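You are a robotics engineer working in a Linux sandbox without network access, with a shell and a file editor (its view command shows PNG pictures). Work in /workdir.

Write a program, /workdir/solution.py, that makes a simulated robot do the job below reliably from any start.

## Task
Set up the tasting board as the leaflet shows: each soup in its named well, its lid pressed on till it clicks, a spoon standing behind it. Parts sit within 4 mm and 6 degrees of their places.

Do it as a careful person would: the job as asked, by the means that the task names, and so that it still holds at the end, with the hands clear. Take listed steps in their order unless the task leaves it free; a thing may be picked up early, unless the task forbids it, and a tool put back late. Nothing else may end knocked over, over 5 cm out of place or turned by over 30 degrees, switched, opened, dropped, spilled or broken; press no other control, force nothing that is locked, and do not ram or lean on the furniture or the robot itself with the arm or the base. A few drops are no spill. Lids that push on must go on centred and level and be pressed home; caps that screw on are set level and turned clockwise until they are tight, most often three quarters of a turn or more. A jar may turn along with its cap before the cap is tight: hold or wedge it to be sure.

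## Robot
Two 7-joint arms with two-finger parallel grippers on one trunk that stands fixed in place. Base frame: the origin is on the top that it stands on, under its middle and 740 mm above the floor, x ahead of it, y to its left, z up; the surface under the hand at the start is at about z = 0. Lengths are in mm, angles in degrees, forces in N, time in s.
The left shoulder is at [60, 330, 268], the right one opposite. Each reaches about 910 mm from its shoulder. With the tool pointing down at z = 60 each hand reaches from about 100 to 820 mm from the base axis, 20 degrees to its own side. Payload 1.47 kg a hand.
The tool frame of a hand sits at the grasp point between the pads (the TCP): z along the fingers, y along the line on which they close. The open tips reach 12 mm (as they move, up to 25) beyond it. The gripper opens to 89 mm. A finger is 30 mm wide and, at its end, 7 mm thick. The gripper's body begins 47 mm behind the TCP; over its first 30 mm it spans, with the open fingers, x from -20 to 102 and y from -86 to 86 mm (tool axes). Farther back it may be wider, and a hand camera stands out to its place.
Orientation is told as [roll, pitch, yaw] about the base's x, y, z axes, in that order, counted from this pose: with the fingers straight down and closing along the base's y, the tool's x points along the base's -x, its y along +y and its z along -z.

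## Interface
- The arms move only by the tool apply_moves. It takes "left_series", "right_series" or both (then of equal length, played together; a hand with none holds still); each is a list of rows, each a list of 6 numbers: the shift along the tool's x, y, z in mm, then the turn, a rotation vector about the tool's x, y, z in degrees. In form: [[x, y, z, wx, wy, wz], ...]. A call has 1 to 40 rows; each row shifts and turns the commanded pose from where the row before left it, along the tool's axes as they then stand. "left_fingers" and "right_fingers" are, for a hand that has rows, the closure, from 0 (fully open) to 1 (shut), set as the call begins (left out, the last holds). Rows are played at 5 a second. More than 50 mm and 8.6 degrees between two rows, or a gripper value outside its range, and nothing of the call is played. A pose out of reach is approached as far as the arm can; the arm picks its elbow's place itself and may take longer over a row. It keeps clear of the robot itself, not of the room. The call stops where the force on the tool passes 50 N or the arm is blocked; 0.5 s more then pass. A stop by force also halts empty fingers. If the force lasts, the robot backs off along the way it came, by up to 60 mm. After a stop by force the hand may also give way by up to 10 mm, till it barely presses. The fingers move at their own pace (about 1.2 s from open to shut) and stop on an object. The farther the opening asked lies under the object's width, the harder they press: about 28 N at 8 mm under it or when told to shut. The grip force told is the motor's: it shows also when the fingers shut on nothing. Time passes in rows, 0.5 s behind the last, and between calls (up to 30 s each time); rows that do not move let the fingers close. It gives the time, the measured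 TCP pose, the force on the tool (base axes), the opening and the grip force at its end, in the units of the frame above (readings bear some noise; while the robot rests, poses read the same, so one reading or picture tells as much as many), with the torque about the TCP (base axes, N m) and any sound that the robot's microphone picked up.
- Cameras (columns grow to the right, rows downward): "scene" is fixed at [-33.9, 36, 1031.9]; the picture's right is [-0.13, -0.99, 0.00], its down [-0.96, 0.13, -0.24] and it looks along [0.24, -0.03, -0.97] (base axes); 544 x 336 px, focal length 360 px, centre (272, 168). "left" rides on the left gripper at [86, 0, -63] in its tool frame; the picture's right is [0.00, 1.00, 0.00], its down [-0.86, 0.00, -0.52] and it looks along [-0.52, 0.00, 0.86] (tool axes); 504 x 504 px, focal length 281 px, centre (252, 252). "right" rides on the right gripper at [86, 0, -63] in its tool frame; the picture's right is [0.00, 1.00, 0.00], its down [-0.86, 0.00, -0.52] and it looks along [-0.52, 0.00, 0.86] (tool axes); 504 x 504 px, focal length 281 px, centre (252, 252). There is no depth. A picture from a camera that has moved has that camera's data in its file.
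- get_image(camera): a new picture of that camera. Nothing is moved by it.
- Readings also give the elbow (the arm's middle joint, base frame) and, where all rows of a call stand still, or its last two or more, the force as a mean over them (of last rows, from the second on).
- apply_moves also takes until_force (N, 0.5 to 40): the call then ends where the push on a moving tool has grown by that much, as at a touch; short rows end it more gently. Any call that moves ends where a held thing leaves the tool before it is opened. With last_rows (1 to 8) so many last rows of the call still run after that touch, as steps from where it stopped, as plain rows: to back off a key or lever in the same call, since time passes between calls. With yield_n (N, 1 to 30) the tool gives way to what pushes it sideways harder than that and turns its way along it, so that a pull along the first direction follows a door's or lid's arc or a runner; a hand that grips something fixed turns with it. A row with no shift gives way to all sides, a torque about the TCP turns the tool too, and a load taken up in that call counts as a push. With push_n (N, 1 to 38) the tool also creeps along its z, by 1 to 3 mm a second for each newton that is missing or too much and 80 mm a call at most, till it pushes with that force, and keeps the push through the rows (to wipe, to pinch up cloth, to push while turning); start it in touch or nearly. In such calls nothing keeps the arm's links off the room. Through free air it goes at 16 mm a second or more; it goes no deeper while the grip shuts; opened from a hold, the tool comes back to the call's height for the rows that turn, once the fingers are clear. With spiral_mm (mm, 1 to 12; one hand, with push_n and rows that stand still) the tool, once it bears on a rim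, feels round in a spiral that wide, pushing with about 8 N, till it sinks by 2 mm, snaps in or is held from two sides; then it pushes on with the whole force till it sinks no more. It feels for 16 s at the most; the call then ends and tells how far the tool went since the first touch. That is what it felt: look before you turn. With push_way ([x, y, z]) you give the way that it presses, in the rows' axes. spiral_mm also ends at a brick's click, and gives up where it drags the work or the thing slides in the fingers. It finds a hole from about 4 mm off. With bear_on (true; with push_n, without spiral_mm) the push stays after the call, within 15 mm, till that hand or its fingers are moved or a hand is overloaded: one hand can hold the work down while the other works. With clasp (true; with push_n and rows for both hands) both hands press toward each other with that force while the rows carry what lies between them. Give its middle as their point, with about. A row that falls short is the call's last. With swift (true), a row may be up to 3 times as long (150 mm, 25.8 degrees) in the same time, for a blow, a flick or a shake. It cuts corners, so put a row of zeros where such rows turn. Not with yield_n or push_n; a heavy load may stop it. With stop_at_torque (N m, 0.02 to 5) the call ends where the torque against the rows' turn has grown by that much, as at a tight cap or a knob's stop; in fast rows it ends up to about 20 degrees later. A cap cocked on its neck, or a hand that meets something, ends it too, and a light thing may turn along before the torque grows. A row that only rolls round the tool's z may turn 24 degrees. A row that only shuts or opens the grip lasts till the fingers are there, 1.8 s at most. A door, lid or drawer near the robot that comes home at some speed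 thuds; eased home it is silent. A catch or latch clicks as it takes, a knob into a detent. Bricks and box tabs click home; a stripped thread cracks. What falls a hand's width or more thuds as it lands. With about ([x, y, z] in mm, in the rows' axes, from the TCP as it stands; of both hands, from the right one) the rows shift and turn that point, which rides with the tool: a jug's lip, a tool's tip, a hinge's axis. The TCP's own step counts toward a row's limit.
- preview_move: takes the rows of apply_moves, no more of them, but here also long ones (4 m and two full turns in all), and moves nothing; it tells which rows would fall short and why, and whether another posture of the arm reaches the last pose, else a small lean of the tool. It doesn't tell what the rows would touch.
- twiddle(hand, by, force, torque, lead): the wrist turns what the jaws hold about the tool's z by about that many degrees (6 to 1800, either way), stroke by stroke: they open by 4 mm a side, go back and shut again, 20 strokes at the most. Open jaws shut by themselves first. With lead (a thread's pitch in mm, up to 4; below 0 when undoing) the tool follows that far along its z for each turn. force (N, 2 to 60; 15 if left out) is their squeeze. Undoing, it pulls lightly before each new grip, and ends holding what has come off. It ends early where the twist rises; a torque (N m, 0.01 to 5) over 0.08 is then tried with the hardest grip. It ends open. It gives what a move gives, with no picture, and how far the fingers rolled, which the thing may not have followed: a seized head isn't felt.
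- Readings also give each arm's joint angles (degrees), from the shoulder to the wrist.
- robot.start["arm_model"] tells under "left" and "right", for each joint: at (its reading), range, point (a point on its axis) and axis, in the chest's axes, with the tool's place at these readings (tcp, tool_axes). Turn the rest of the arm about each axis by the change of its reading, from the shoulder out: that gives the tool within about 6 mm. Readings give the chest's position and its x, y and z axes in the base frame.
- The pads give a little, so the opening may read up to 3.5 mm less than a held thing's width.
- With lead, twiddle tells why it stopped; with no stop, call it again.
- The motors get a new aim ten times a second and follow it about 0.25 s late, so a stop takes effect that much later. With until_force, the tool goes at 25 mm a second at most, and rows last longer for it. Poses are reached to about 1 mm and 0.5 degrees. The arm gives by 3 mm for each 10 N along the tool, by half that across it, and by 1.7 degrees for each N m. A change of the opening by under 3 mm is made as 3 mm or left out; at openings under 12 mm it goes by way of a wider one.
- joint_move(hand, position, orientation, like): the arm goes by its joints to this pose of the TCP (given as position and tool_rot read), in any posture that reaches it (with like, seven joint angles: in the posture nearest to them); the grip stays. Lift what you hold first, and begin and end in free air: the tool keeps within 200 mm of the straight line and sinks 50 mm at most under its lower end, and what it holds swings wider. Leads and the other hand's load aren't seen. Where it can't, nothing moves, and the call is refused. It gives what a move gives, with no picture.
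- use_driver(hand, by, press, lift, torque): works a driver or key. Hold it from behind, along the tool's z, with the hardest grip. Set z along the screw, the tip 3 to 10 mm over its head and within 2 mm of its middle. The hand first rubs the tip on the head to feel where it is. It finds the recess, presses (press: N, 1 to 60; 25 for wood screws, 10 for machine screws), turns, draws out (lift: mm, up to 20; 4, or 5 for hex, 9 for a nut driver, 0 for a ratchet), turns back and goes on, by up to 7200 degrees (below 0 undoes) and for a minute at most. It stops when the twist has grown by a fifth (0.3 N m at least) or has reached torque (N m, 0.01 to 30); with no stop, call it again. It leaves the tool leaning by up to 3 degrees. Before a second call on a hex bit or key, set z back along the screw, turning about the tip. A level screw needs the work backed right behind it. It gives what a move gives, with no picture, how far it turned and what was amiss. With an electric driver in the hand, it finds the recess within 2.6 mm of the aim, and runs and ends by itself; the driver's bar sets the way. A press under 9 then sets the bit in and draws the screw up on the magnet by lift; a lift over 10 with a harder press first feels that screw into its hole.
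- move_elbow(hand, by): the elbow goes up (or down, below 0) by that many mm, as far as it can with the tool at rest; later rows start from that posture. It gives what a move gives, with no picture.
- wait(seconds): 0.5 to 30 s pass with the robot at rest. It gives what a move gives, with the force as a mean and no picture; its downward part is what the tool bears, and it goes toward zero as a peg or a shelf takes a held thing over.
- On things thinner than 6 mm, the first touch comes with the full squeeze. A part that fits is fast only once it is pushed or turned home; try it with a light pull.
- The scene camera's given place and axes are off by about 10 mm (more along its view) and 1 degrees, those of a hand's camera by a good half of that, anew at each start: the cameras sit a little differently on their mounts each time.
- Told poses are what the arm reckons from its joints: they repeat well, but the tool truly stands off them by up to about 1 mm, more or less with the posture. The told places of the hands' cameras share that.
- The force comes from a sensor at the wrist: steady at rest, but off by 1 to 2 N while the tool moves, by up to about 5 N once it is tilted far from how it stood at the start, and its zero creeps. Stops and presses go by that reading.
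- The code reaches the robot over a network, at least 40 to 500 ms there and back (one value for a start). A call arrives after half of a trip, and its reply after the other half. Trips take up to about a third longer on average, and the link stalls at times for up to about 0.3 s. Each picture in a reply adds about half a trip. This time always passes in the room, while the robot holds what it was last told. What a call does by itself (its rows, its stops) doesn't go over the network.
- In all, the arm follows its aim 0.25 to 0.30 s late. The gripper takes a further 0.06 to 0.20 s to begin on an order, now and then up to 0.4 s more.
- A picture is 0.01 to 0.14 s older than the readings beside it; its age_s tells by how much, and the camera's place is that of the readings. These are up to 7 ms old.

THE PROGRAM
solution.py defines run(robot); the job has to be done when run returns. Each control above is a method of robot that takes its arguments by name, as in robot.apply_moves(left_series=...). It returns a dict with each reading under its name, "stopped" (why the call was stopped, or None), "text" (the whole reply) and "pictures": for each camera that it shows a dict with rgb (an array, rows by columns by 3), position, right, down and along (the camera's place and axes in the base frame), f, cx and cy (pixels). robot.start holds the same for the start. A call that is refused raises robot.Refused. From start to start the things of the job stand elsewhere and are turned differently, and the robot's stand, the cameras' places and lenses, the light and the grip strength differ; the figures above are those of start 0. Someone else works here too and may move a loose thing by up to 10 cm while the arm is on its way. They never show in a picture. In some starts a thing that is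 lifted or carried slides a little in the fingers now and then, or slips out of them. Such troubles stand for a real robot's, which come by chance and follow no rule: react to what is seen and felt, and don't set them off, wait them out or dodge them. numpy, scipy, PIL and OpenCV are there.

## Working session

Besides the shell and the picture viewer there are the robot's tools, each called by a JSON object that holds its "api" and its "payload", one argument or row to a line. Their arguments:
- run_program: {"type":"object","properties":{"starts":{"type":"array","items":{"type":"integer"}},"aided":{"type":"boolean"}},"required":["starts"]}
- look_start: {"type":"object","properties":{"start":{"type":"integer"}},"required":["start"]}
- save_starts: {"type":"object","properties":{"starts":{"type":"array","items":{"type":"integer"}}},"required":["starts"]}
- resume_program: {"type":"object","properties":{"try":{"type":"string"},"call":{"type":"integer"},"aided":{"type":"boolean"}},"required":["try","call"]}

Start 0 reads:
t: 0.0
left_position: [381.6, 86.7, 326.4]
left_tool_rot: [0.0, 0.0, 0.0]
left_ft_force: [0.0, 0.0, 0.0]
left_wrist_torque: [0.0, 0.0, 0.0]
left_gripper_width: 88.7
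left_gripper_force: 0.1
left_joint angles: [37.3, -14.7, -0.1, 116.0, -0.1, 78.7, -142.9]
left_elbow: [40.9, 343.9, 564.9]
right_position: [391.4, -247.0, 325.6]
right_tool_rot: [0.0, 0.0, 0.0]
right_ft_force: [0.0, 0.0, 0.0]
right_wrist_torque: [0.0, 0.0, 0.0]
right_gripper_width: 88.7
right_gripper_force: 0.1
right_joint angles: [74.5, -40.9, -42.4, 124.8, -26.2, 88.0, -139.2]
right_elbow: [51.1, -495.8, 515.1]
chest position: [0.1, 0.2, 267.9]
chest axes: [[1.0, 0.0004, 0.0], [-0.0004, 1.0, 0.0], [0.0, 0.0, 1.0]]
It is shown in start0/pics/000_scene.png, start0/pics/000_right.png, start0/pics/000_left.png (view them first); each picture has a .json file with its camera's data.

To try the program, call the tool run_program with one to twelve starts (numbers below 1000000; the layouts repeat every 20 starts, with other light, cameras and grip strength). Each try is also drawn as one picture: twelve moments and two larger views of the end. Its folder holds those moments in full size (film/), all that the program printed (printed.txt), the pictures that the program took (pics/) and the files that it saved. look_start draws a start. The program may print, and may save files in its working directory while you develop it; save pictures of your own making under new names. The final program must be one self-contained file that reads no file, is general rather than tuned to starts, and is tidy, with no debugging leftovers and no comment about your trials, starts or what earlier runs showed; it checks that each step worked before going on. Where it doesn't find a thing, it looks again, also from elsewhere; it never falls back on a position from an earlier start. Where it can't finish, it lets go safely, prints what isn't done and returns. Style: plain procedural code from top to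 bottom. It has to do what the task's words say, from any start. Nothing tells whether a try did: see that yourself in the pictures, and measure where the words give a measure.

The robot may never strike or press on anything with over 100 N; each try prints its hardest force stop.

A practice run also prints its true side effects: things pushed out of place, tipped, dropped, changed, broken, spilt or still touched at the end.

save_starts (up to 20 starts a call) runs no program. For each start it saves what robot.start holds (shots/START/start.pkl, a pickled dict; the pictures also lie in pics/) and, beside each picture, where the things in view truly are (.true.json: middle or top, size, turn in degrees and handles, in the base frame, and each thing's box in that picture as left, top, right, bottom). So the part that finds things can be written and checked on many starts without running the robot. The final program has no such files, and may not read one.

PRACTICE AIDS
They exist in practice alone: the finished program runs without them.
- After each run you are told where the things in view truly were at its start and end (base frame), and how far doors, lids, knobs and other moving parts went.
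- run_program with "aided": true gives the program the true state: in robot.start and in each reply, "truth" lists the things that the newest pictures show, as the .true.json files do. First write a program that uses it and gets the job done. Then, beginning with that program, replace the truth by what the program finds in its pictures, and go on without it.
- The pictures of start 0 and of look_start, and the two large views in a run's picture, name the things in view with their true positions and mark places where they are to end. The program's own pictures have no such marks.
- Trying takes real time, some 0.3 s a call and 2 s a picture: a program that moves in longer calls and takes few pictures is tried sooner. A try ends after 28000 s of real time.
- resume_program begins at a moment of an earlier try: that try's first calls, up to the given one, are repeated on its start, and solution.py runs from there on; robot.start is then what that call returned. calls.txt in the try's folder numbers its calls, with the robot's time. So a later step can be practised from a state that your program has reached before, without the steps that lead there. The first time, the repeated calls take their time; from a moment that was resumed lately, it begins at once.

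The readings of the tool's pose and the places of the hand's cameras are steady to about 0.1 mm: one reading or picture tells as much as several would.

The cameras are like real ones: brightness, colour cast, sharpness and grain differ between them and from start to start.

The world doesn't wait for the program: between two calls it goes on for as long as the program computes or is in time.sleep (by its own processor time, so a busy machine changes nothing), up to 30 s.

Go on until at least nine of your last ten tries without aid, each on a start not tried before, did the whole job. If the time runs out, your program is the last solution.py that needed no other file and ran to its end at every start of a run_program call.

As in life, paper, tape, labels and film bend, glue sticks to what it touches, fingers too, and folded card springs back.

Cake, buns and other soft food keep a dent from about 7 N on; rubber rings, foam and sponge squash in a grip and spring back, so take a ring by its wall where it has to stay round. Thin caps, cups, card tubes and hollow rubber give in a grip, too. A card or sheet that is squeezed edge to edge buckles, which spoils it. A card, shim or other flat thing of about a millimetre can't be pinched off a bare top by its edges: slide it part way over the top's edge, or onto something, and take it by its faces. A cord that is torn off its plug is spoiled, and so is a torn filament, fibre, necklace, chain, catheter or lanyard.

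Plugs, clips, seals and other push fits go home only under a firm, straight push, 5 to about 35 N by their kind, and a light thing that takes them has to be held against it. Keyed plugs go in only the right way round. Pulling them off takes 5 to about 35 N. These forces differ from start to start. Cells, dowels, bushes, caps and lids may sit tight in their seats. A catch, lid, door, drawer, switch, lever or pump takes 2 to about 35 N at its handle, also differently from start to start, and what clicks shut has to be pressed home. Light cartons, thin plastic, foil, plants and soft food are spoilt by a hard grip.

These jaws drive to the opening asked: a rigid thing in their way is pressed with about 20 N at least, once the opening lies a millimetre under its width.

```bash
cd /workdir; ls -laR . | head -50; cat start0/pics/*.json; nproc; python3 -c "import cv2, scipy, numpy; print(cv2.__version__, scipy.__version__, numpy.__version__)"
```

```text
.:
total 16
drwxr-xr-x  4 agent agent 4096 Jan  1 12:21 .
drwxr-xr-x 22 root  root  4096 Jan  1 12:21 ..
drwxr-xr-x  2 agent agent 4096 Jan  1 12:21 pics
drwxr-xr-x  3 agent agent 4096 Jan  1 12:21 start0

./pics:
total 8
drwxr-xr-x 2 agent agent 4096 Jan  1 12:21 .
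drwxr-xr-x 4 agent agent 4096 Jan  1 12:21 ..

./start0:
total 12
drwxr-xr-x 3 agent agent 4096 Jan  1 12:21 .
drwxr-xr-x 4 agent agent 4096 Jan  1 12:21 ..
drwxr-xr-x 2 agent agent 4096 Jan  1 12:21 pics

./start0/pics:
total 944
drwxr-xr-x 2 agent agent   4096 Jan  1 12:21 .
drwxr-xr-x 3 agent agent   4096 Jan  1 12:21 ..
-rw-r--r-- 1 agent agent    191 Jan  1  1970 000_left.json
-rw-r--r-- 1 agent agent 359581 Jan  1  1970 000_left.png
-rw-r--r-- 1 agent agent    193 Jan  1  1970 000_right.json
-rw-r--r-- 1 agent agent 326764 Jan  1  1970 000_right.png
-rw-r--r-- 1 agent agent    195 Jan  1  1970 000_scene.json
-rw-r--r-- 1 agent agent 254174 Jan  1  1970 000_scene.png
{"position": [295.4, 87.1, 389.5], "right": [0.0009, 1.0, 0.0017], "down": [0.8561, -0.0016, 0.5169], "along": [0.5169, 0.0009, -0.8561], "f": 280.6, "cx": 252.0, "cy": 252.0, "age_s": 0.025}{"position": [305.8, -247.4, 388.6], "right": [0.0002, 1.0, 0.0005], "down": [0.8559, -0.0003, 0.5171], "along": [0.5171, 0.0003, -0.8559], "f": 280.6, "cx": 252.0, "cy": 252.0, "age_s": 0.034}{"position": [-33.9, 36.0, 1031.9], "right": [-0.1295, -0.9916, 0.0], "down": [-0.963, 0.1257, -0.2385], "along": [0.2365, -0.0309, -0.9711], "f": 359.7, "cx": 272.0, "cy": 168.0, "age_s": 0.051}2
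4.12.0 1.16.1 2.3.5
```

View /workdir/start0/pics/000_scene.png

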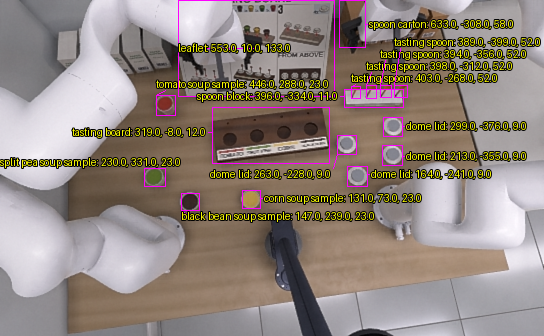

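View /workdir/start0/pics/000_right.png

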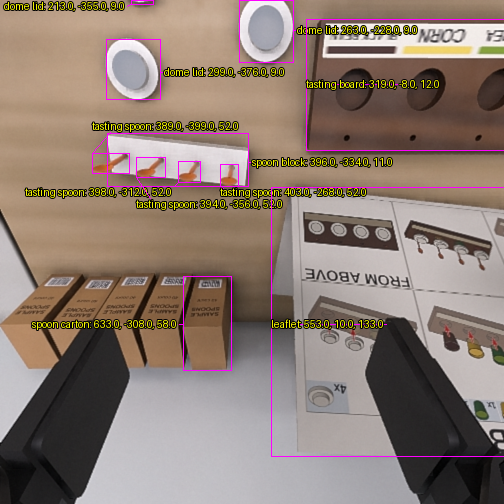

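View /workdir/start0/pics/000_left.png

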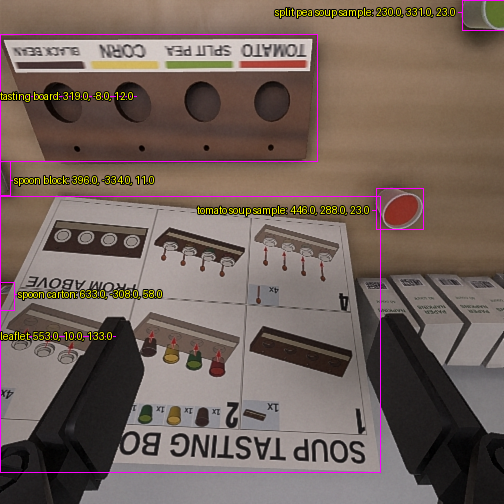

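{"api": "save_starts", "payload": {
  "starts": [0,1,2,3,4,5,6,7,8,9]
}}

```text
shots/0: start.pkl, pics/000_scene.true.json, pics/000_right.true.json, pics/000_left.true.json
shots/1: start.pkl, pics/000_scene.true.json, pics/000_right.true.json, pics/000_left.true.json
shots/2: start.pkl, pics/000_scene.true.json, pics/000_right.true.json, pics/000_left.true.json
shots/3: start.pkl, pics/000_scene.true.json, pics/000_right.true.json, pics/000_left.true.json
shots/4: start.pkl, pics/000_scene.true.json, pics/000_right.true.json, pics/000_left.true.json
shots/5: start.pkl, pics/000_scene.true.json, pics/000_right.true.json, pics/000_left.true.json
shots/6: start.pkl, pics/000_scene.true.json, pics/000_right.true.json, pics/000_left.true.json
shots/7: start.pkl, pics/000_scene.true.json, pics/000_right.true.json, pics/000_left.true.json
shots/8: start.pkl, pics/000_scene.true.json, pics/000_right.true.json, pics/000_left.true.json
shots/9: start.pkl, pics/000_scene.true.json, pics/000_right.true.json, pics/000_left.true.json
```

{"api": "look_start", "payload": {
  "start": 1
}}

```text
t: 0.0
left_position: [421.6, 190.8, 307.6]
left_tool_rot: [0.0, 0.0, 0.1]
left_ft_force: [0.0, 0.0, 0.0]
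left_wrist_torque: [0.0, 0.0, 0.0]
left_gripper_width: 88.8
left_gripper_force: 0.0
left_joint angles: [38.8, -18.6, -15.2, 121.9, -4.9, 76.0, -154.4]
left_elbow: [33.0, 369.2, 562.0]
right_position: [425.8, -182.2, 303.8]
right_tool_rot: [0.0, -0.2, 0.0]
right_ft_force: [0.0, 0.0, 0.0]
right_wrist_torque: [0.0, 0.0, 0.0]
right_gripper_width: 88.8
right_gripper_force: 0.1
right_joint angles: [83.3, -28.3, -49.6, 120.6, -21.7, 79.4, -138.5]
right_elbow: [86.9, -442.9, 541.9]
chest position: [-0.1, -0.0, 268.0]
chest axes: [[1.0, 0.0004, 0.0], [-0.0004, 1.0, 0.0], [0.0, 0.0, 1.0]]
pictures: runs/002_start1/pics/000_scene.png, runs/002_start1/pics/000_right.png, runs/002_start1/pics/000_left.png
```

```bash
cd /workdir; ls -R shots/0; cat shots/0/pics/000_scene.true.json; echo; cat shots/0/pics/000_left.true.json; echo; python3 -c "
import pickle
s=pickle.load(open('shots/0/start.pkl','rb'))
for k,v in s.items():
    if k=='pictures':
        for c,p in v.items(): print(c,{a:(b if a!='rgb' else b.shape) for a,b in p.items()})
    else: print(k,repr(v))
"
```

```text
shots/0:
pics
start.pkl

shots/0/pics:
000_left.json
000_left.png
000_left.true.json
000_right.json
000_right.png
000_right.true.json
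000_scene.json
000_scene.png
000_scene.true.json
{"time_s": 0.0, "things": [{"name": "tomato soup sample", "centre": [446.0, 288.0, 23.0], "size": [51.0, 51.0, 45.0], "yaw": 51.0, "tilt": 0, "foot_top_z": [0.0, 45.0], "box": [156, 95, 175, 115]}, {"name": "split pea soup sample", "centre": [230.0, 331.0, 23.0], "size": [51.0, 51.0, 45.0], "yaw": 7.0, "tilt": 0, "foot_top_z": [0.0, 45.0], "box": [144, 168, 165, 186]}, {"name": "corn soup sample", "centre": [131.0, 73.0, 23.0], "size": [51.0, 51.0, 45.0], "yaw": -131.0, "tilt": 0, "foot_top_z": [0.0, 45.0], "box": [242, 190, 260, 208]}, {"name": "black bean soup sample", "centre": [147.0, 239.0, 23.0], "size": [51.0, 51.0, 45.0], "yaw": 91.0, "tilt": 0, "foot_top_z": [0.0, 45.0], "box": [181, 193, 199, 210]}, {"name": "tasting spoon", "centre": [403.0, -268.0, 52.0], "size": [19.0, 6.0, 91.0], "yaw": -96.0, "tilt": 0, "foot_top_z": [6.0, 97.0], "box": [351, 86, 360, 98]}, {"name": "tasting spoon", "centre": [398.0, -312.0, 52.0], "size": [19.0, 6.0, 91.0], "yaw": -96.0, "tilt": 0, "foot_top_z": [6.0, 97.0], "box": [366, 85, 376, 98]}, {"name": "tasting spoon", "centre": [394.0, -356.0, 52.0], "size": [19.0, 6.0, 91.0], "yaw": -96.0, "tilt": 0, "foot_top_z": [6.0, 97.0], "box": [380, 85, 391, 97]}, {"name": "tasting spoon", "centre": [389.0, -399.0, 52.0], "size": [19.0, 6.0, 91.0], "yaw": -96.0, "tilt": 0, "foot_top_z": [6.0, 97.0], "box": [394, 85, 407, 97]}, {"name": "dome lid", "centre": [164.0, -241.0, 9.0], "size": [57.0, 57.0, 18.0], "yaw": 83.0, "tilt": 0, "foot_top_z": [0.0, 18.0], "box": [347, 166, 367, 186]}, {"name": "dome lid", "centre": [213.0, -355.0, 9.0], "size": [57.0, 57.0, 18.0], "yaw": 88.0, "tilt": 0, "foot_top_z": [0.0, 18.0], "box": [382, 145, 402, 165]}, {"name": "dome lid", "centre": [263.0, -228.0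, 9.0], "size": [57.0, 57.0, 18.0], "yaw": 61.0, "tilt": 0, "foot_top_z": [0.0, 18.0], "box": [337, 135, 356, 154]}, {"name": "dome lid", "centre": [299.0, -376.0, 9.0], "size": [57.0, 57.0, 18.0], "yaw": 91.0, "tilt": 0, "foot_top_z": [0.0, 18.0], "box": [383, 117, 402, 136]}, {"name": "leaflet", "centre": [553.0, 10.0, 133.0], "size": [420.0, 193.0, 265.0], "yaw": -96.0, "tilt": 0, "foot_top_z": [0.0, 265.0], "box": [178, 0, 334, 96]}, {"name": "spoon block", "centre": [396.0, -334.0, 11.0], "size": [170.0, 44.0, 22.0], "yaw": -96.0, "tilt": 0, "foot_top_z": [0.0, 22.0], "box": [344, 89, 403, 107]}, {"name": "tasting board", "centre": [319.0, -8.0, 12.0], "size": [330.0, 126.0, 23.0], "yaw": -90.0, "tilt": 0, "foot_top_z": [0.0, 23.0], "box": [212, 107, 329, 163]}, {"name": "spoon carton", "centre": [633.0, -308.0, 58.0], "size": [52.0, 90.0, 115.0], "yaw": -88.0, "tilt": 0, "foot_top_z": [0.0, 115.0], "box": [339, 0, 365, 47]}]}
{"time_s": 0.0, "things": [{"name": "tomato soup sample", "centre": [446.0, 288.0, 23.0], "size": [51.0, 51.0, 45.0], "yaw": 51.0, "tilt": 0, "foot_top_z": [0.0, 45.0], "box": [376, 188, 423, 229]}, {"name": "split pea soup sample", "centre": [230.0, 331.0, 23.0], "size": [51.0, 51.0, 45.0], "yaw": 7.0, "tilt": 0, "foot_top_z": [0.0, 45.0], "box": [462, 0, 504, 30]}, {"name": "corn soup sample", "centre": [131.0, 73.0, 23.0], "size": [51.0, 51.0, 45.0], "yaw": -131.0, "tilt": 0, "foot_top_z": [0.0, 45.0]}, {"name": "black bean soup sample", "centre": [147.0, 239.0, 23.0], "size": [51.0, 51.0, 45.0], "yaw": 91.0, "tilt": 0, "foot_top_z": [0.0, 45.0]}, {"name": "tasting spoon", "centre": [403.0, -268.0, 52.0], "size": [19.0, 6.0, 91.0], "yaw": -96.0, "tilt": 0, "foot_top_z": [6.0, 97.0]}, {"name": "tasting spoon", "centre": [398.0, -312.0, 52.0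], "size": [19.0, 6.0, 91.0], "yaw": -96.0, "tilt": 0, "foot_top_z": [6.0, 97.0]}, {"name": "tasting spoon", "centre": [394.0, -356.0, 52.0], "size": [19.0, 6.0, 91.0], "yaw": -96.0, "tilt": 0, "foot_top_z": [6.0, 97.0]}, {"name": "tasting spoon", "centre": [389.0, -399.0, 52.0], "size": [19.0, 6.0, 91.0], "yaw": -96.0, "tilt": 0, "foot_top_z": [6.0, 97.0]}, {"name": "dome lid", "centre": [164.0, -241.0, 9.0], "size": [57.0, 57.0, 18.0], "yaw": 83.0, "tilt": 0, "foot_top_z": [0.0, 18.0]}, {"name": "dome lid", "centre": [213.0, -355.0, 9.0], "size": [57.0, 57.0, 18.0], "yaw": 88.0, "tilt": 0, "foot_top_z": [0.0, 18.0]}, {"name": "dome lid", "centre": [263.0, -228.0, 9.0], "size": [57.0, 57.0, 18.0], "yaw": 61.0, "tilt": 0, "foot_top_z": [0.0, 18.0]}, {"name": "dome lid", "centre": [299.0, -376.0, 9.0], "size": [57.0, 57.0, 18.0], "yaw": 91.0, "tilt": 0, "foot_top_z": [0.0, 18.0]}, {"name": "leaflet", "centre": [553.0, 10.0, 133.0], "size": [420.0, 193.0, 265.0], "yaw": -96.0, "tilt": 0, "foot_top_z": [0.0, 265.0], "box": [0, 196, 380, 472]}, {"name": "spoon block", "centre": [396.0, -334.0, 11.0], "size": [170.0, 44.0, 22.0], "yaw": -96.0, "tilt": 0, "foot_top_z": [0.0, 22.0], "box": [0, 161, 10, 195]}, {"name": "tasting board", "centre": [319.0, -8.0, 12.0], "size": [330.0, 126.0, 23.0], "yaw": -90.0, "tilt": 0, "foot_top_z": [0.0, 23.0], "box": [0, 34, 317, 161]}, {"name": "spoon carton", "centre": [633.0, -308.0, 58.0], "size": [52.0, 90.0, 115.0], "yaw": -88.0, "tilt": 0, "foot_top_z": [0.0, 115.0], "box": [0, 282, 14, 310]}]}
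stopped None
text 't: 0.0\nleft_position: [381.6, 86.7, 326.4]\nleft_tool_rot: [0.0, 0.0, 0.0]\nleft_ft_force: [0.0, 0.0, 0.0]\nleft_wrist_torque: [0.0, 0.0, 0.0]\nleft_gripper_width: 88.7\nleft_gripper_force: 0.1\nleft_joint angles: [37.3, -14.7, -0.1, 116.0, -0.1, 78.7, -142.9]\nleft_elbow: [40.9, 343.9, 564.9]\nright_position: [391.4, -247.0, 325.6]\nright_tool_rot: [0.0, 0.0, 0.0]\nright_ft_force: [0.0, 0.0, 0.0]\nright_wrist_torque: [0.0, 0.0, 0.0]\nright_gripper_width: 88.7\nright_gripper_force: 0.1\nright_joint angles: [74.5, -40.9, -42.4, 124.8, -26.2, 88.0, -139.2]\nright_elbow: [51.1, -495.8, 515.1]\nchest position: [0.1, 0.2, 267.9]\nchest axes: [[1.0, 0.0004, 0.0], [-0.0004, 1.0, 0.0], [0.0, 0.0, 1.0]]'
t 0.0
left_position [381.6, 86.7, 326.4]
left_tool_rot [0.0, 0.0, 0.0]
left_ft_force [0.0, 0.0, 0.0]
left_wrist_torque [0.0, 0.0, 0.0]
left_gripper_width 88.7
left_gripper_force 0.1
left_joint angles [37.3, -14.7, -0.1, 116.0, -0.1, 78.7, -142.9]
left_elbow [40.9, 343.9, 564.9]
right_position [391.4, -247.0, 325.6]
right_tool_rot [0.0, 0.0, 0.0]
right_ft_force [0.0, 0.0, 0.0]
right_wrist_torque [0.0, 0.0, 0.0]
right_gripper_width 88.7
right_gripper_force 0.1
right_joint angles [74.5, -40.9, -42.4, 124.8, -26.2, 88.0, -139.2]
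right_elbow [51.1, -495.8, 515.1]
chest position [0.1, 0.2, 267.9]
chest axes [[1.0, 0.0004, 0.0], [-0.0004, 1.0, 0.0], [0.0, 0.0, 1.0]]
scene {'position': array([ -33.9,   36. , 1031.9]), 'right': array([-0.1295, -0.9916,  0.    ]), 'down': array([-0.963 ,  0.1257, -0.2385]), 'along': array([ 0.2365, -0.0309, -0.9711]), 'f': 359.7, 'cx': 272.0, 'cy': 168.0, 'age_s': 0.051, 'rgb': (336, 544, 3)}
right {'position': array([ 305.8, -247.4,  388.6]), 'right': array([2.e-04, 1.e+00, 5.e-04]), 'down': array([ 8.559e-01, -3.000e-04,  5.171e-01]), 'along': array([ 5.171e-01,  3.000e-04, -8.559e-01]), 'f': 280.6, 'cx': 252.0, 'cy': 252.0, 'age_s': 0.034, 'rgb': (504, 504, 3)}
left {'position': array([295.4,  87.1, 389.5]), 'right': array([9.0e-04, 1.0e+00, 1.7e-03]), 'down': array([ 0.8561, -0.0016,  0.5169]), 'along': array([ 0.5169,  0.0009, -0.8561]), 'f': 280.6, 'cx': 252.0, 'cy': 252.0, 'age_s': 0.025, 'rgb': (504, 504, 3)}
arm_model {'left': {'at': [37.27, -14.66, -0.12, 116.01, -0.05, 78.68, -142.88], 'range': [[-175.0, 175.0], [-116.0, 118.0], [-175.0, 175.0], [-3.0, 181.0], [-175.0, 175.0], [-95.0, 178.0], [-175.0, 175.0]], 'point': [[60.0, 330.0, 0.0], [60.0, 330.0, 0.0], [1.0, 374.9, 283.5], [41.5, 344.2, 296.8], [321.2, 132.2, 305.4], [321.2, 132.2, 305.4], [381.8, 86.3, 208.4]], 'axis': [[0.0, 0.0, -1.0], [0.6056, 0.7958, 0.0], [0.2014, -0.1533, -0.9674], [0.604, 0.797, -0.0005], [-0.7813, 0.5923, 0.1967], [0.6042, 0.7968, 0.0004], [0.0002, -0.0006, 1.0]], 'slides': [False, False, False, False, False, False, False], 'tcp': [381.8, 86.4, 58.6], 'tool_axes': [[-1.0, 0.0009, 0.0002], [0.0009, 1.0, 0.0006], [-0.0002, 0.0006, -1.0]]}, 'right': {'at': [74.47, -40.87, -42.4, 124.79, -26.23, 88.02, -139.17], 'range': [[-175.0, 175.0], [-116.0, 118.0], [-175.0, 175.0], [-3.0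, 181.0], [-175.0, 175.0], [-95.0, 178.0], [-175.0, 175.0]], 'point': [[60.0, -330.0, 0.0], [60.0, -330.0, 0.0], [8.7, -514.7, 221.6], [50.6, -496.0, 247.0], [333.8, -296.5, 304.6], [333.8, -296.5, 304.6], [391.4, -246.8, 207.6]], 'axis': [[0.0, 0.0, 1.0], [-0.9635, 0.2677, 0.0], [-0.1752, -0.6305, 0.7562], [-0.575, 0.689, 0.4412], [0.7563, 0.6534, -0.0346], [-0.6538, 0.7567, -0.0006], [0.0004, -0.0004, -1.0]], 'slides': [False, False, False, False, False, False, False], 'tcp': [391.5, -246.9, 57.8], 'tool_axes': [[-1.0, 0.0001, -0.0004], [0.0001, 1.0, -0.0004], [0.0004, -0.0004, -1.0]]}}
```

{"api": "save_starts", "payload": {
  "starts": [10,11,12,13,14,15,16,17,18,19]
}}

```text
shots/10: start.pkl, pics/000_scene.true.json, pics/000_right.true.json, pics/000_left.true.json
shots/11: start.pkl, pics/000_scene.true.json, pics/000_right.true.json, pics/000_left.true.json
shots/12: start.pkl, pics/000_scene.true.json, pics/000_right.true.json, pics/000_left.true.json
shots/13: start.pkl, pics/000_scene.true.json, pics/000_right.true.json, pics/000_left.true.json
shots/14: start.pkl, pics/000_scene.true.json, pics/000_right.true.json, pics/000_left.true.json
shots/15: start.pkl, pics/000_scene.true.json, pics/000_right.true.json, pics/000_left.true.json
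shots/16: start.pkl, pics/000_scene.true.json, pics/000_right.true.json, pics/000_left.true.json
shots/17: start.pkl, pics/000_scene.true.json, pics/000_right.true.json, pics/000_left.true.json
shots/18: start.pkl, pics/000_scene.true.json, pics/000_right.true.json, pics/000_left.true.json
shots/19: start.pkl, pics/000_scene.true.json, pics/000_right.true.json, pics/000_left.true.json
```

```bash
cd /workdir; mkdir -p tmp; cat > tmp/mont.py <<'E'
import pickle, numpy as np, cv2, json
for g in range(2):
    ims=[]
    for i in range(g*10,g*10+10):
        s=pickle.load(open(f'shots/{i}/start.pkl','rb'))
        im=s['pictures']['scene']['rgb'][:,:,::-1].copy()
        cv2.putText(im,str(i),(5,325),0,0.8,(0,0,255),2)
        ims.append(im)
    ims+= [ims[0]*0]*2
    cv2.imwrite(f'tmp/m{g}.png',np.vstack([np.hstack(ims[r*3:r*3+3]) for r in range(4)]))
for i in range(20):
    s=pickle.load(open(f'shots/{i}/start.pkl','rb'))
    t=json.load(open(f'shots/{i}/pics/000_scene.true.json'))['things']
    print('---',i,s['left_position'],s['right_position'],s['pictures']['scene']['position'],s['pictures']['scene']['f'],s['pictures']['left']['f'])
    for x in t: print('   ',x['name'],x['centre'],x['size'],x['yaw'],x['foot_top_z'], {k:v for k,v in x.items() if k not in('name','centre','size','yaw','foot_top_z','box','tilt')} or '')
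E
python3 tmp/mont.py > tmp/all.txt; head -120 tmp/all.txt
```

```text
--- 0 [381.6, 86.7, 326.4] [391.4, -247.0, 325.6] [ -33.9   36.  1031.9] 359.7 280.6
    tomato soup sample [446.0, 288.0, 23.0] [51.0, 51.0, 45.0] 51.0 [0.0, 45.0] 
    split pea soup sample [230.0, 331.0, 23.0] [51.0, 51.0, 45.0] 7.0 [0.0, 45.0] 
    corn soup sample [131.0, 73.0, 23.0] [51.0, 51.0, 45.0] -131.0 [0.0, 45.0] 
    black bean soup sample [147.0, 239.0, 23.0] [51.0, 51.0, 45.0] 91.0 [0.0, 45.0] 
    tasting spoon [403.0, -268.0, 52.0] [19.0, 6.0, 91.0] -96.0 [6.0, 97.0] 
    tasting spoon [398.0, -312.0, 52.0] [19.0, 6.0, 91.0] -96.0 [6.0, 97.0] 
    tasting spoon [394.0, -356.0, 52.0] [19.0, 6.0, 91.0] -96.0 [6.0, 97.0] 
    tasting spoon [389.0, -399.0, 52.0] [19.0, 6.0, 91.0] -96.0 [6.0, 97.0] 
    dome lid [164.0, -241.0, 9.0] [57.0, 57.0, 18.0] 83.0 [0.0, 18.0] 
    dome lid [213.0, -355.0, 9.0] [57.0, 57.0, 18.0] 88.0 [0.0, 18.0] 
    dome lid [263.0, -228.0, 9.0] [57.0, 57.0, 18.0] 61.0 [0.0, 18.0] 
    dome lid [299.0, -376.0, 9.0] [57.0, 57.0, 18.0] 91.0 [0.0, 18.0] 
    leaflet [553.0, 10.0, 133.0] [420.0, 193.0, 265.0] -96.0 [0.0, 265.0] 
    spoon block [396.0, -334.0, 11.0] [170.0, 44.0, 22.0] -96.0 [0.0, 22.0] 
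    tasting board [319.0, -8.0, 12.0] [330.0, 126.0, 23.0] -90.0 [0.0, 23.0] 
    spoon carton [633.0, -308.0, 58.0] [52.0, 90.0, 115.0] -88.0 [0.0, 115.0] 
--- 1 [421.6, 190.8, 307.6] [425.8, -182.2, 303.8] [  79.5   21.7 1086.2] 389.2 280.6
    tomato soup sample [275.0, 66.0, 23.0] [51.0, 51.0, 45.0] -79.0 [0.0, 45.0] 
    split pea soup sample [253.0, 165.0, 23.0] [51.0, 51.0, 45.0] 76.0 [0.0, 45.0] 
    corn soup sample [534.0, 266.0, 23.0] [51.0, 51.0, 45.0] -172.0 [0.0, 45.0] 
    black bean soup sample [389.0, 441.0, 23.0] [51.0, 51.0, 45.0] 91.0 [0.0, 45.0] 
    tasting spoon [483.0, -247.0, 52.0] [19.0, 6.0, 91.0] -89.0 [6.0, 97.0] 
    tasting spoon [484.0, -291.0, 52.0] [19.0, 6.0, 91.0] -89.0 [6.0, 97.0] 
    tasting spoon [485.0, -335.0, 52.0] [19.0, 6.0, 91.0] -89.0 [6.0, 97.0] 
    tasting spoon [485.0, -379.0, 52.0] [19.0, 6.0, 91.0] -89.0 [6.0, 97.0] 
    dome lid [191.0, -149.0, 9.0] [57.0, 57.0, 18.0] 54.0 [0.0, 18.0] 
    dome lid [242.0, -271.0, 9.0] [57.0, 57.0, 18.0] 144.0 [0.0, 18.0] 
    dome lid [359.0, -233.0, 9.0] [57.0, 57.0, 18.0] -65.0 [0.0, 18.0] 
    dome lid [387.0, -367.0, 9.0] [57.0, 57.0, 18.0] 106.0 [0.0, 18.0] 
    spoon block [484.0, -313.0, 11.0] [170.0, 44.0, 22.0] -89.0 [0.0, 22.0] 
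    leaflet [637.0, -26.0, 133.0] [420.0, 193.0, 265.0] -91.0 [0.0, 265.0] 
    tasting board [419.0, -8.0, 12.0] [330.0, 126.0, 23.0] -90.0 [0.0, 23.0] 
    napkin carton [733.0, 292.0, 58.0] [52.0, 90.0, 115.0] -92.0 [0.0, 115.0] 
--- 2 [417.6, 200.0, 262.1] [351.6, -172.7, 333.5] [-90.    8.4 775.1] 243.6 280.6
    tomato soup sample [380.0, 260.0, 23.0] [51.0, 51.0, 45.0] 103.0 [0.0, 45.0] 
    split pea soup sample [150.0, 219.0, 23.0] [51.0, 51.0, 45.0] -96.0 [0.0, 45.0] 
    corn soup sample [191.0, 363.0, 23.0] [51.0, 51.0, 45.0] -23.0 [0.0, 45.0] 
    black bean soup sample [257.0, 242.0, 23.0] [51.0, 51.0, 45.0] -71.0 [0.0, 45.0] 
    tasting spoon [452.0, -209.0, 52.0] [19.0, 6.0, 91.0] -67.0 [6.0, 97.0] 
    tasting spoon [469.0, -249.0, 52.0] [19.0, 6.0, 91.0] -67.0 [6.0, 97.0] 
    tasting spoon [486.0, -290.0, 52.0] [19.0, 6.0, 91.0] -67.0 [6.0, 97.0] 
    tasting spoon [503.0, -331.0, 52.0] [19.0, 6.0, 91.0] -67.0 [6.0, 97.0] 
    dome lid [197.0, -110.0, 9.0] [57.0, 57.0, 18.0] -84.0 [0.0, 18.0] 
    dome lid [262.0, -264.0, 9.0] [57.0, 57.0, 18.0] 62.0 [0.0, 18.0] 
    dome lid [356.0, -210.0, 9.0] [57.0, 57.0, 18.0] 69.0 [0.0, 18.0] 
    dome lid [370.0, -342.0, 9.0] [57.0, 57.0, 18.0] 62.0 [0.0, 18.0] 
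    tasting board [369.0, 42.0, 12.0] [330.0, 126.0, 23.0] -90.0 [0.0, 23.0] 
    leaflet [618.0, 52.0, 133.0] [420.0, 193.0, 265.0] -92.0 [0.0, 265.0] 
    spoon block [477.0, -270.0, 11.0] [170.0, 44.0, 22.0] -67.0 [0.0, 22.0] 
    napkin carton [683.0, 342.0, 58.0] [52.0, 90.0, 115.0] -92.0 [0.0, 115.0] 
--- 3 [372.9, 120.5, 333.9] [405.9, -222.3, 283.5] [ -10.    29.3 1085.7] 368.8 280.6
    tomato soup sample [228.0, 227.0, 23.0] [51.0, 51.0, 45.0] -166.0 [0.0, 45.0] 
    split pea soup sample [287.0, 447.0, 23.0] [51.0, 51.0, 45.0] 64.0 [0.0, 45.0] 
    corn soup sample [116.0, 27.0, 23.0] [51.0, 51.0, 45.0] -105.0 [0.0, 45.0] 
    black bean soup sample [403.0, 298.0, 23.0] [51.0, 51.0, 45.0] 107.0 [0.0, 45.0] 
    tasting spoon [393.0, -218.0, 52.0] [19.0, 6.0, 91.0] -84.0 [6.0, 97.0] 
    tasting spoon [397.0, -262.0, 52.0] [19.0, 6.0, 91.0] -84.0 [6.0, 97.0] 
    tasting spoon [402.0, -305.0, 52.0] [19.0, 6.0, 91.0] -84.0 [6.0, 97.0] 
    tasting spoon [406.0, -349.0, 52.0] [19.0, 6.0, 91.0] -84.0 [6.0, 97.0] 
    dome lid [144.0, -143.0, 9.0] [57.0, 57.0, 18.0] 76.0 [0.0, 18.0] 
    dome lid [109.0, -225.0, 9.0] [57.0, 57.0, 18.0] 81.0 [0.0, 18.0] 
    dome lid [289.0, -231.0, 9.0] [57.0, 57.0, 18.0] 83.0 [0.0, 18.0] 
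    dome lid [269.0, -349.0, 9.0] [57.0, 57.0, 18.0] 65.0 [0.0, 18.0] 
    spoon block [399.0, -283.0, 11.0] [170.0, 44.0, 22.0] -84.0 [0.0, 22.0] 
    spoon carton [633.0, -308.0, 58.0] [52.0, 90.0, 115.0] -88.0 [0.0, 115.0] 
    leaflet [582.0, -6.0, 133.0] [420.0, 193.0, 265.0] -89.0 [0.0, 265.0] 
    spoon carton [627.0, -368.0, 58.0] [52.0, 90.0, 115.0] -91.0 [0.0, 115.0] 
--- 4 [341.7, 191.6, 335.8] [372.7, -119.8, 309.3] [  24.1 -826.2  318.3] 461.6 280.6
    tomato soup sample [551.0, 342.0, 23.0] [51.0, 51.0, 45.0] 120.0 [0.0, 45.0] 
    split pea soup sample [381.0, 390.0, 23.0] [51.0, 51.0, 45.0] -42.0 [0.0, 45.0] 
    corn soup sample [242.0, 290.0, 23.0] [51.0, 51.0, 45.0] 140.0 [0.0, 45.0] 
    black bean soup sample [265.0, 153.0, 23.0] [51.0, 51.0, 45.0] 93.0 [0.0, 45.0] 
    tasting spoon [486.0, -220.0, 52.0] [19.0, 6.0, 91.0] -85.0 [6.0, 97.0] 
    tasting spoon [490.0, -264.0, 52.0] [19.0, 6.0, 91.0] -85.0 [6.0, 97.0] 
    tasting spoon [493.0, -308.0, 52.0] [19.0, 6.0, 91.0] -85.0 [6.0, 97.0] 
    tasting spoon [497.0, -352.0, 52.0] [19.0, 6.0, 91.0] -85.0 [6.0, 97.0] 
    dome lid [268.0, -110.0, 9.0] [57.0, 57.0, 18.0] -156.0 [0.0, 18.0] 
    dome lid [195.0, -195.0, 9.0] [57.0, 57.0, 18.0] 86.0 [0.0, 18.0] 
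    dome lid [338.0, -212.0, 9.0] [57.0, 57.0, 18.0] -107.0 [0.0, 18.0] 
    dome lid [387.0, -332.0, 9.0] [57.0, 57.0, 18.0] 73.0 [0.0, 18.0] 
    tasting board [419.0, 42.0, 12.0] [330.0, 126.0, 23.0] -90.0 [0.0, 23.0] 
    spoon block [491.0, -286.0, 11.0] [170.0, 44.0, 22.0] -85.0 [0.0, 22.0] 
    leaflet [656.0, 22.0, 133.0] [420.0, 193.0, 265.0] -97.0 [0.0, 265.0] 
--- 5 [415.4, 203.4, 254.4] [442.3, -136.0, 259.0] [-5.0000e-01 -1.7600e+01  1.0576e+03] 372.2 280.6
    tomato soup sample [269.0, 285.0, 23.0] [51.0, 51.0, 45.0] 123.0 [0.0, 45.0] 
    split pea soup sample [447.0, 307.0, 23.0] [51.0, 51.0, 45.0] 159.0 [0.0, 45.0] 
    corn soup sample [422.0, 444.0, 23.0] [51.0, 51.0, 45.0] 9.0 [0.0, 45.0] 
    black bean soup sample [280.0, 382.0, 23.0] [51.0, 51.0, 45.0] -34.0 [0.0, 45.0] 
    tasting spoon [428.0, -200.0, 52.0] [19.0, 6.0, 91.0] -84.0 [6.0, 97.0] 
    tasting spoon [433.0, -244.0, 52.0] [19.0, 6.0, 91.0] -84.0 [6.0, 97.0] 
    tasting spoon [438.0, -287.0, 52.0] [19.0, 6.0, 91.0] -84.0 [6.0, 97.0] 
    tasting spoon [442.0, -331.0, 52.0] [19.0, 6.0, 91.0] -84.0 [6.0, 97.0] 
    dome lid [233.0, -108.0, 9.0] [57.0, 57.0, 18.0] 77.0 [0.0, 18.0] 
    dome lid [180.0, -285.0, 9.0] [57.0, 57.0, 18.0] 76.0 [0.0, 18.0] 
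    dome lid [342.0, -205.0, 9.0] [57.0, 57.0, 18.0] 116.0 [0.0, 18.0] 
    dome lid [321.0, -307.0, 9.0] [57.0, 57.0, 18.0] 72.0 [0.0, 18.0] 
    spoon block [435.0, -265.0, 11.0] [170.0, 44.0, 22.0] -84.0 [0.0, 22.0] 
    leaflet [611.0, 26.0, 133.0] [420.0, 193.0, 265.0] -94.0 [0.0, 265.0] 
    tasting board [369.0, 42.0, 12.0] [330.0, 126.0, 23.0] -90.0 [0.0, 23.0] 
    spoon carton [683.0, -258.0, 58.0] [52.0, 90.0, 115.0] -88.0 [0.0, 115.0] 
--- 6 [426.7, 178.2, 270.7] [446.8, -121.9, 245.7] [ -134.6 -1067.1   558.9] 461.6 280.6
    tomato soup sample [446.0, 307.0, 23.0] [51.0, 51.0, 45.0] -106.0 [0.0, 45.0] 
    corn soup sample [310.0, 271.0, 23.0] [51.0, 51.0, 45.0] 78.0 [0.0, 45.0] 
    black bean soup sample [523.0, 197.0, 23.0] [51.0, 51.0, 45.0] -88.0 [0.0, 45.0] 
    tasting spoon [529.0, -161.0, 52.0] [19.0, 6.0, 91.0] -91.0 [6.0, 97.0] 
    tasting spoon [529.0, -205.0, 52.0] [19.0, 6.0, 91.0] -91.0 [6.0, 97.0] 
    tasting spoon [528.0, -249.0, 52.0] [19.0, 6.0, 91.0] -91.0 [6.0, 97.0] 
    tasting spoon [527.0, -293.0, 52.0] [19.0, 6.0, 91.0] -91.0 [6.0, 97.0] 
    dome lid [244.0, -130.0, 9.0] [57.0, 57.0, 18.0] 73.0 [0.0, 18.0] 
    dome lid [188.0, -242.0, 9.0] [57.0, 57.0, 18.0] -94.0 [0.0, 18.0] 
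    dome lid [393.0, -125.0, 9.0] [57.0, 57.0, 18.0] 69.0 [0.0, 18.0] 
    dome lid [365.0, -217.0, 9.0] [57.0, 57.0, 18.0] 65.0 [0.0, 18.0] 
    spoon block [528.0, -227.0, 11.0] [170.0, 44.0, 22.0] -91.0 [0.0, 22.0] 
    tasting board [419.0, 92.0, 12.0] [330.0, 126.0, 23.0] -90.0 [0.0, 23.0] 
    leaflet [674.0, 87.0, 133.0] [420.0, 193.0, 265.0] -93.0 [0.0, 265.0] 
    spoon carton [733.0, -208.0, 58.0] [52.0, 90.0, 115.0] -88.0 [0.0, 115.0] 
    spoon carton [727.0, -268.0, 58.0] [52.0, 90.0, 115.0] -92.0 [0.0, 115.0] 
--- 7 [421.5, 190.9, 275.5] [420.2, -194.0, 295.2] [ 106.6 -863.9  500.6] 461.6 280.6
    tomato soup sample [216.0, 283.0, 23.0] [51.0, 51.0, 45.0] -92.0 [0.0, 45.0] 
```

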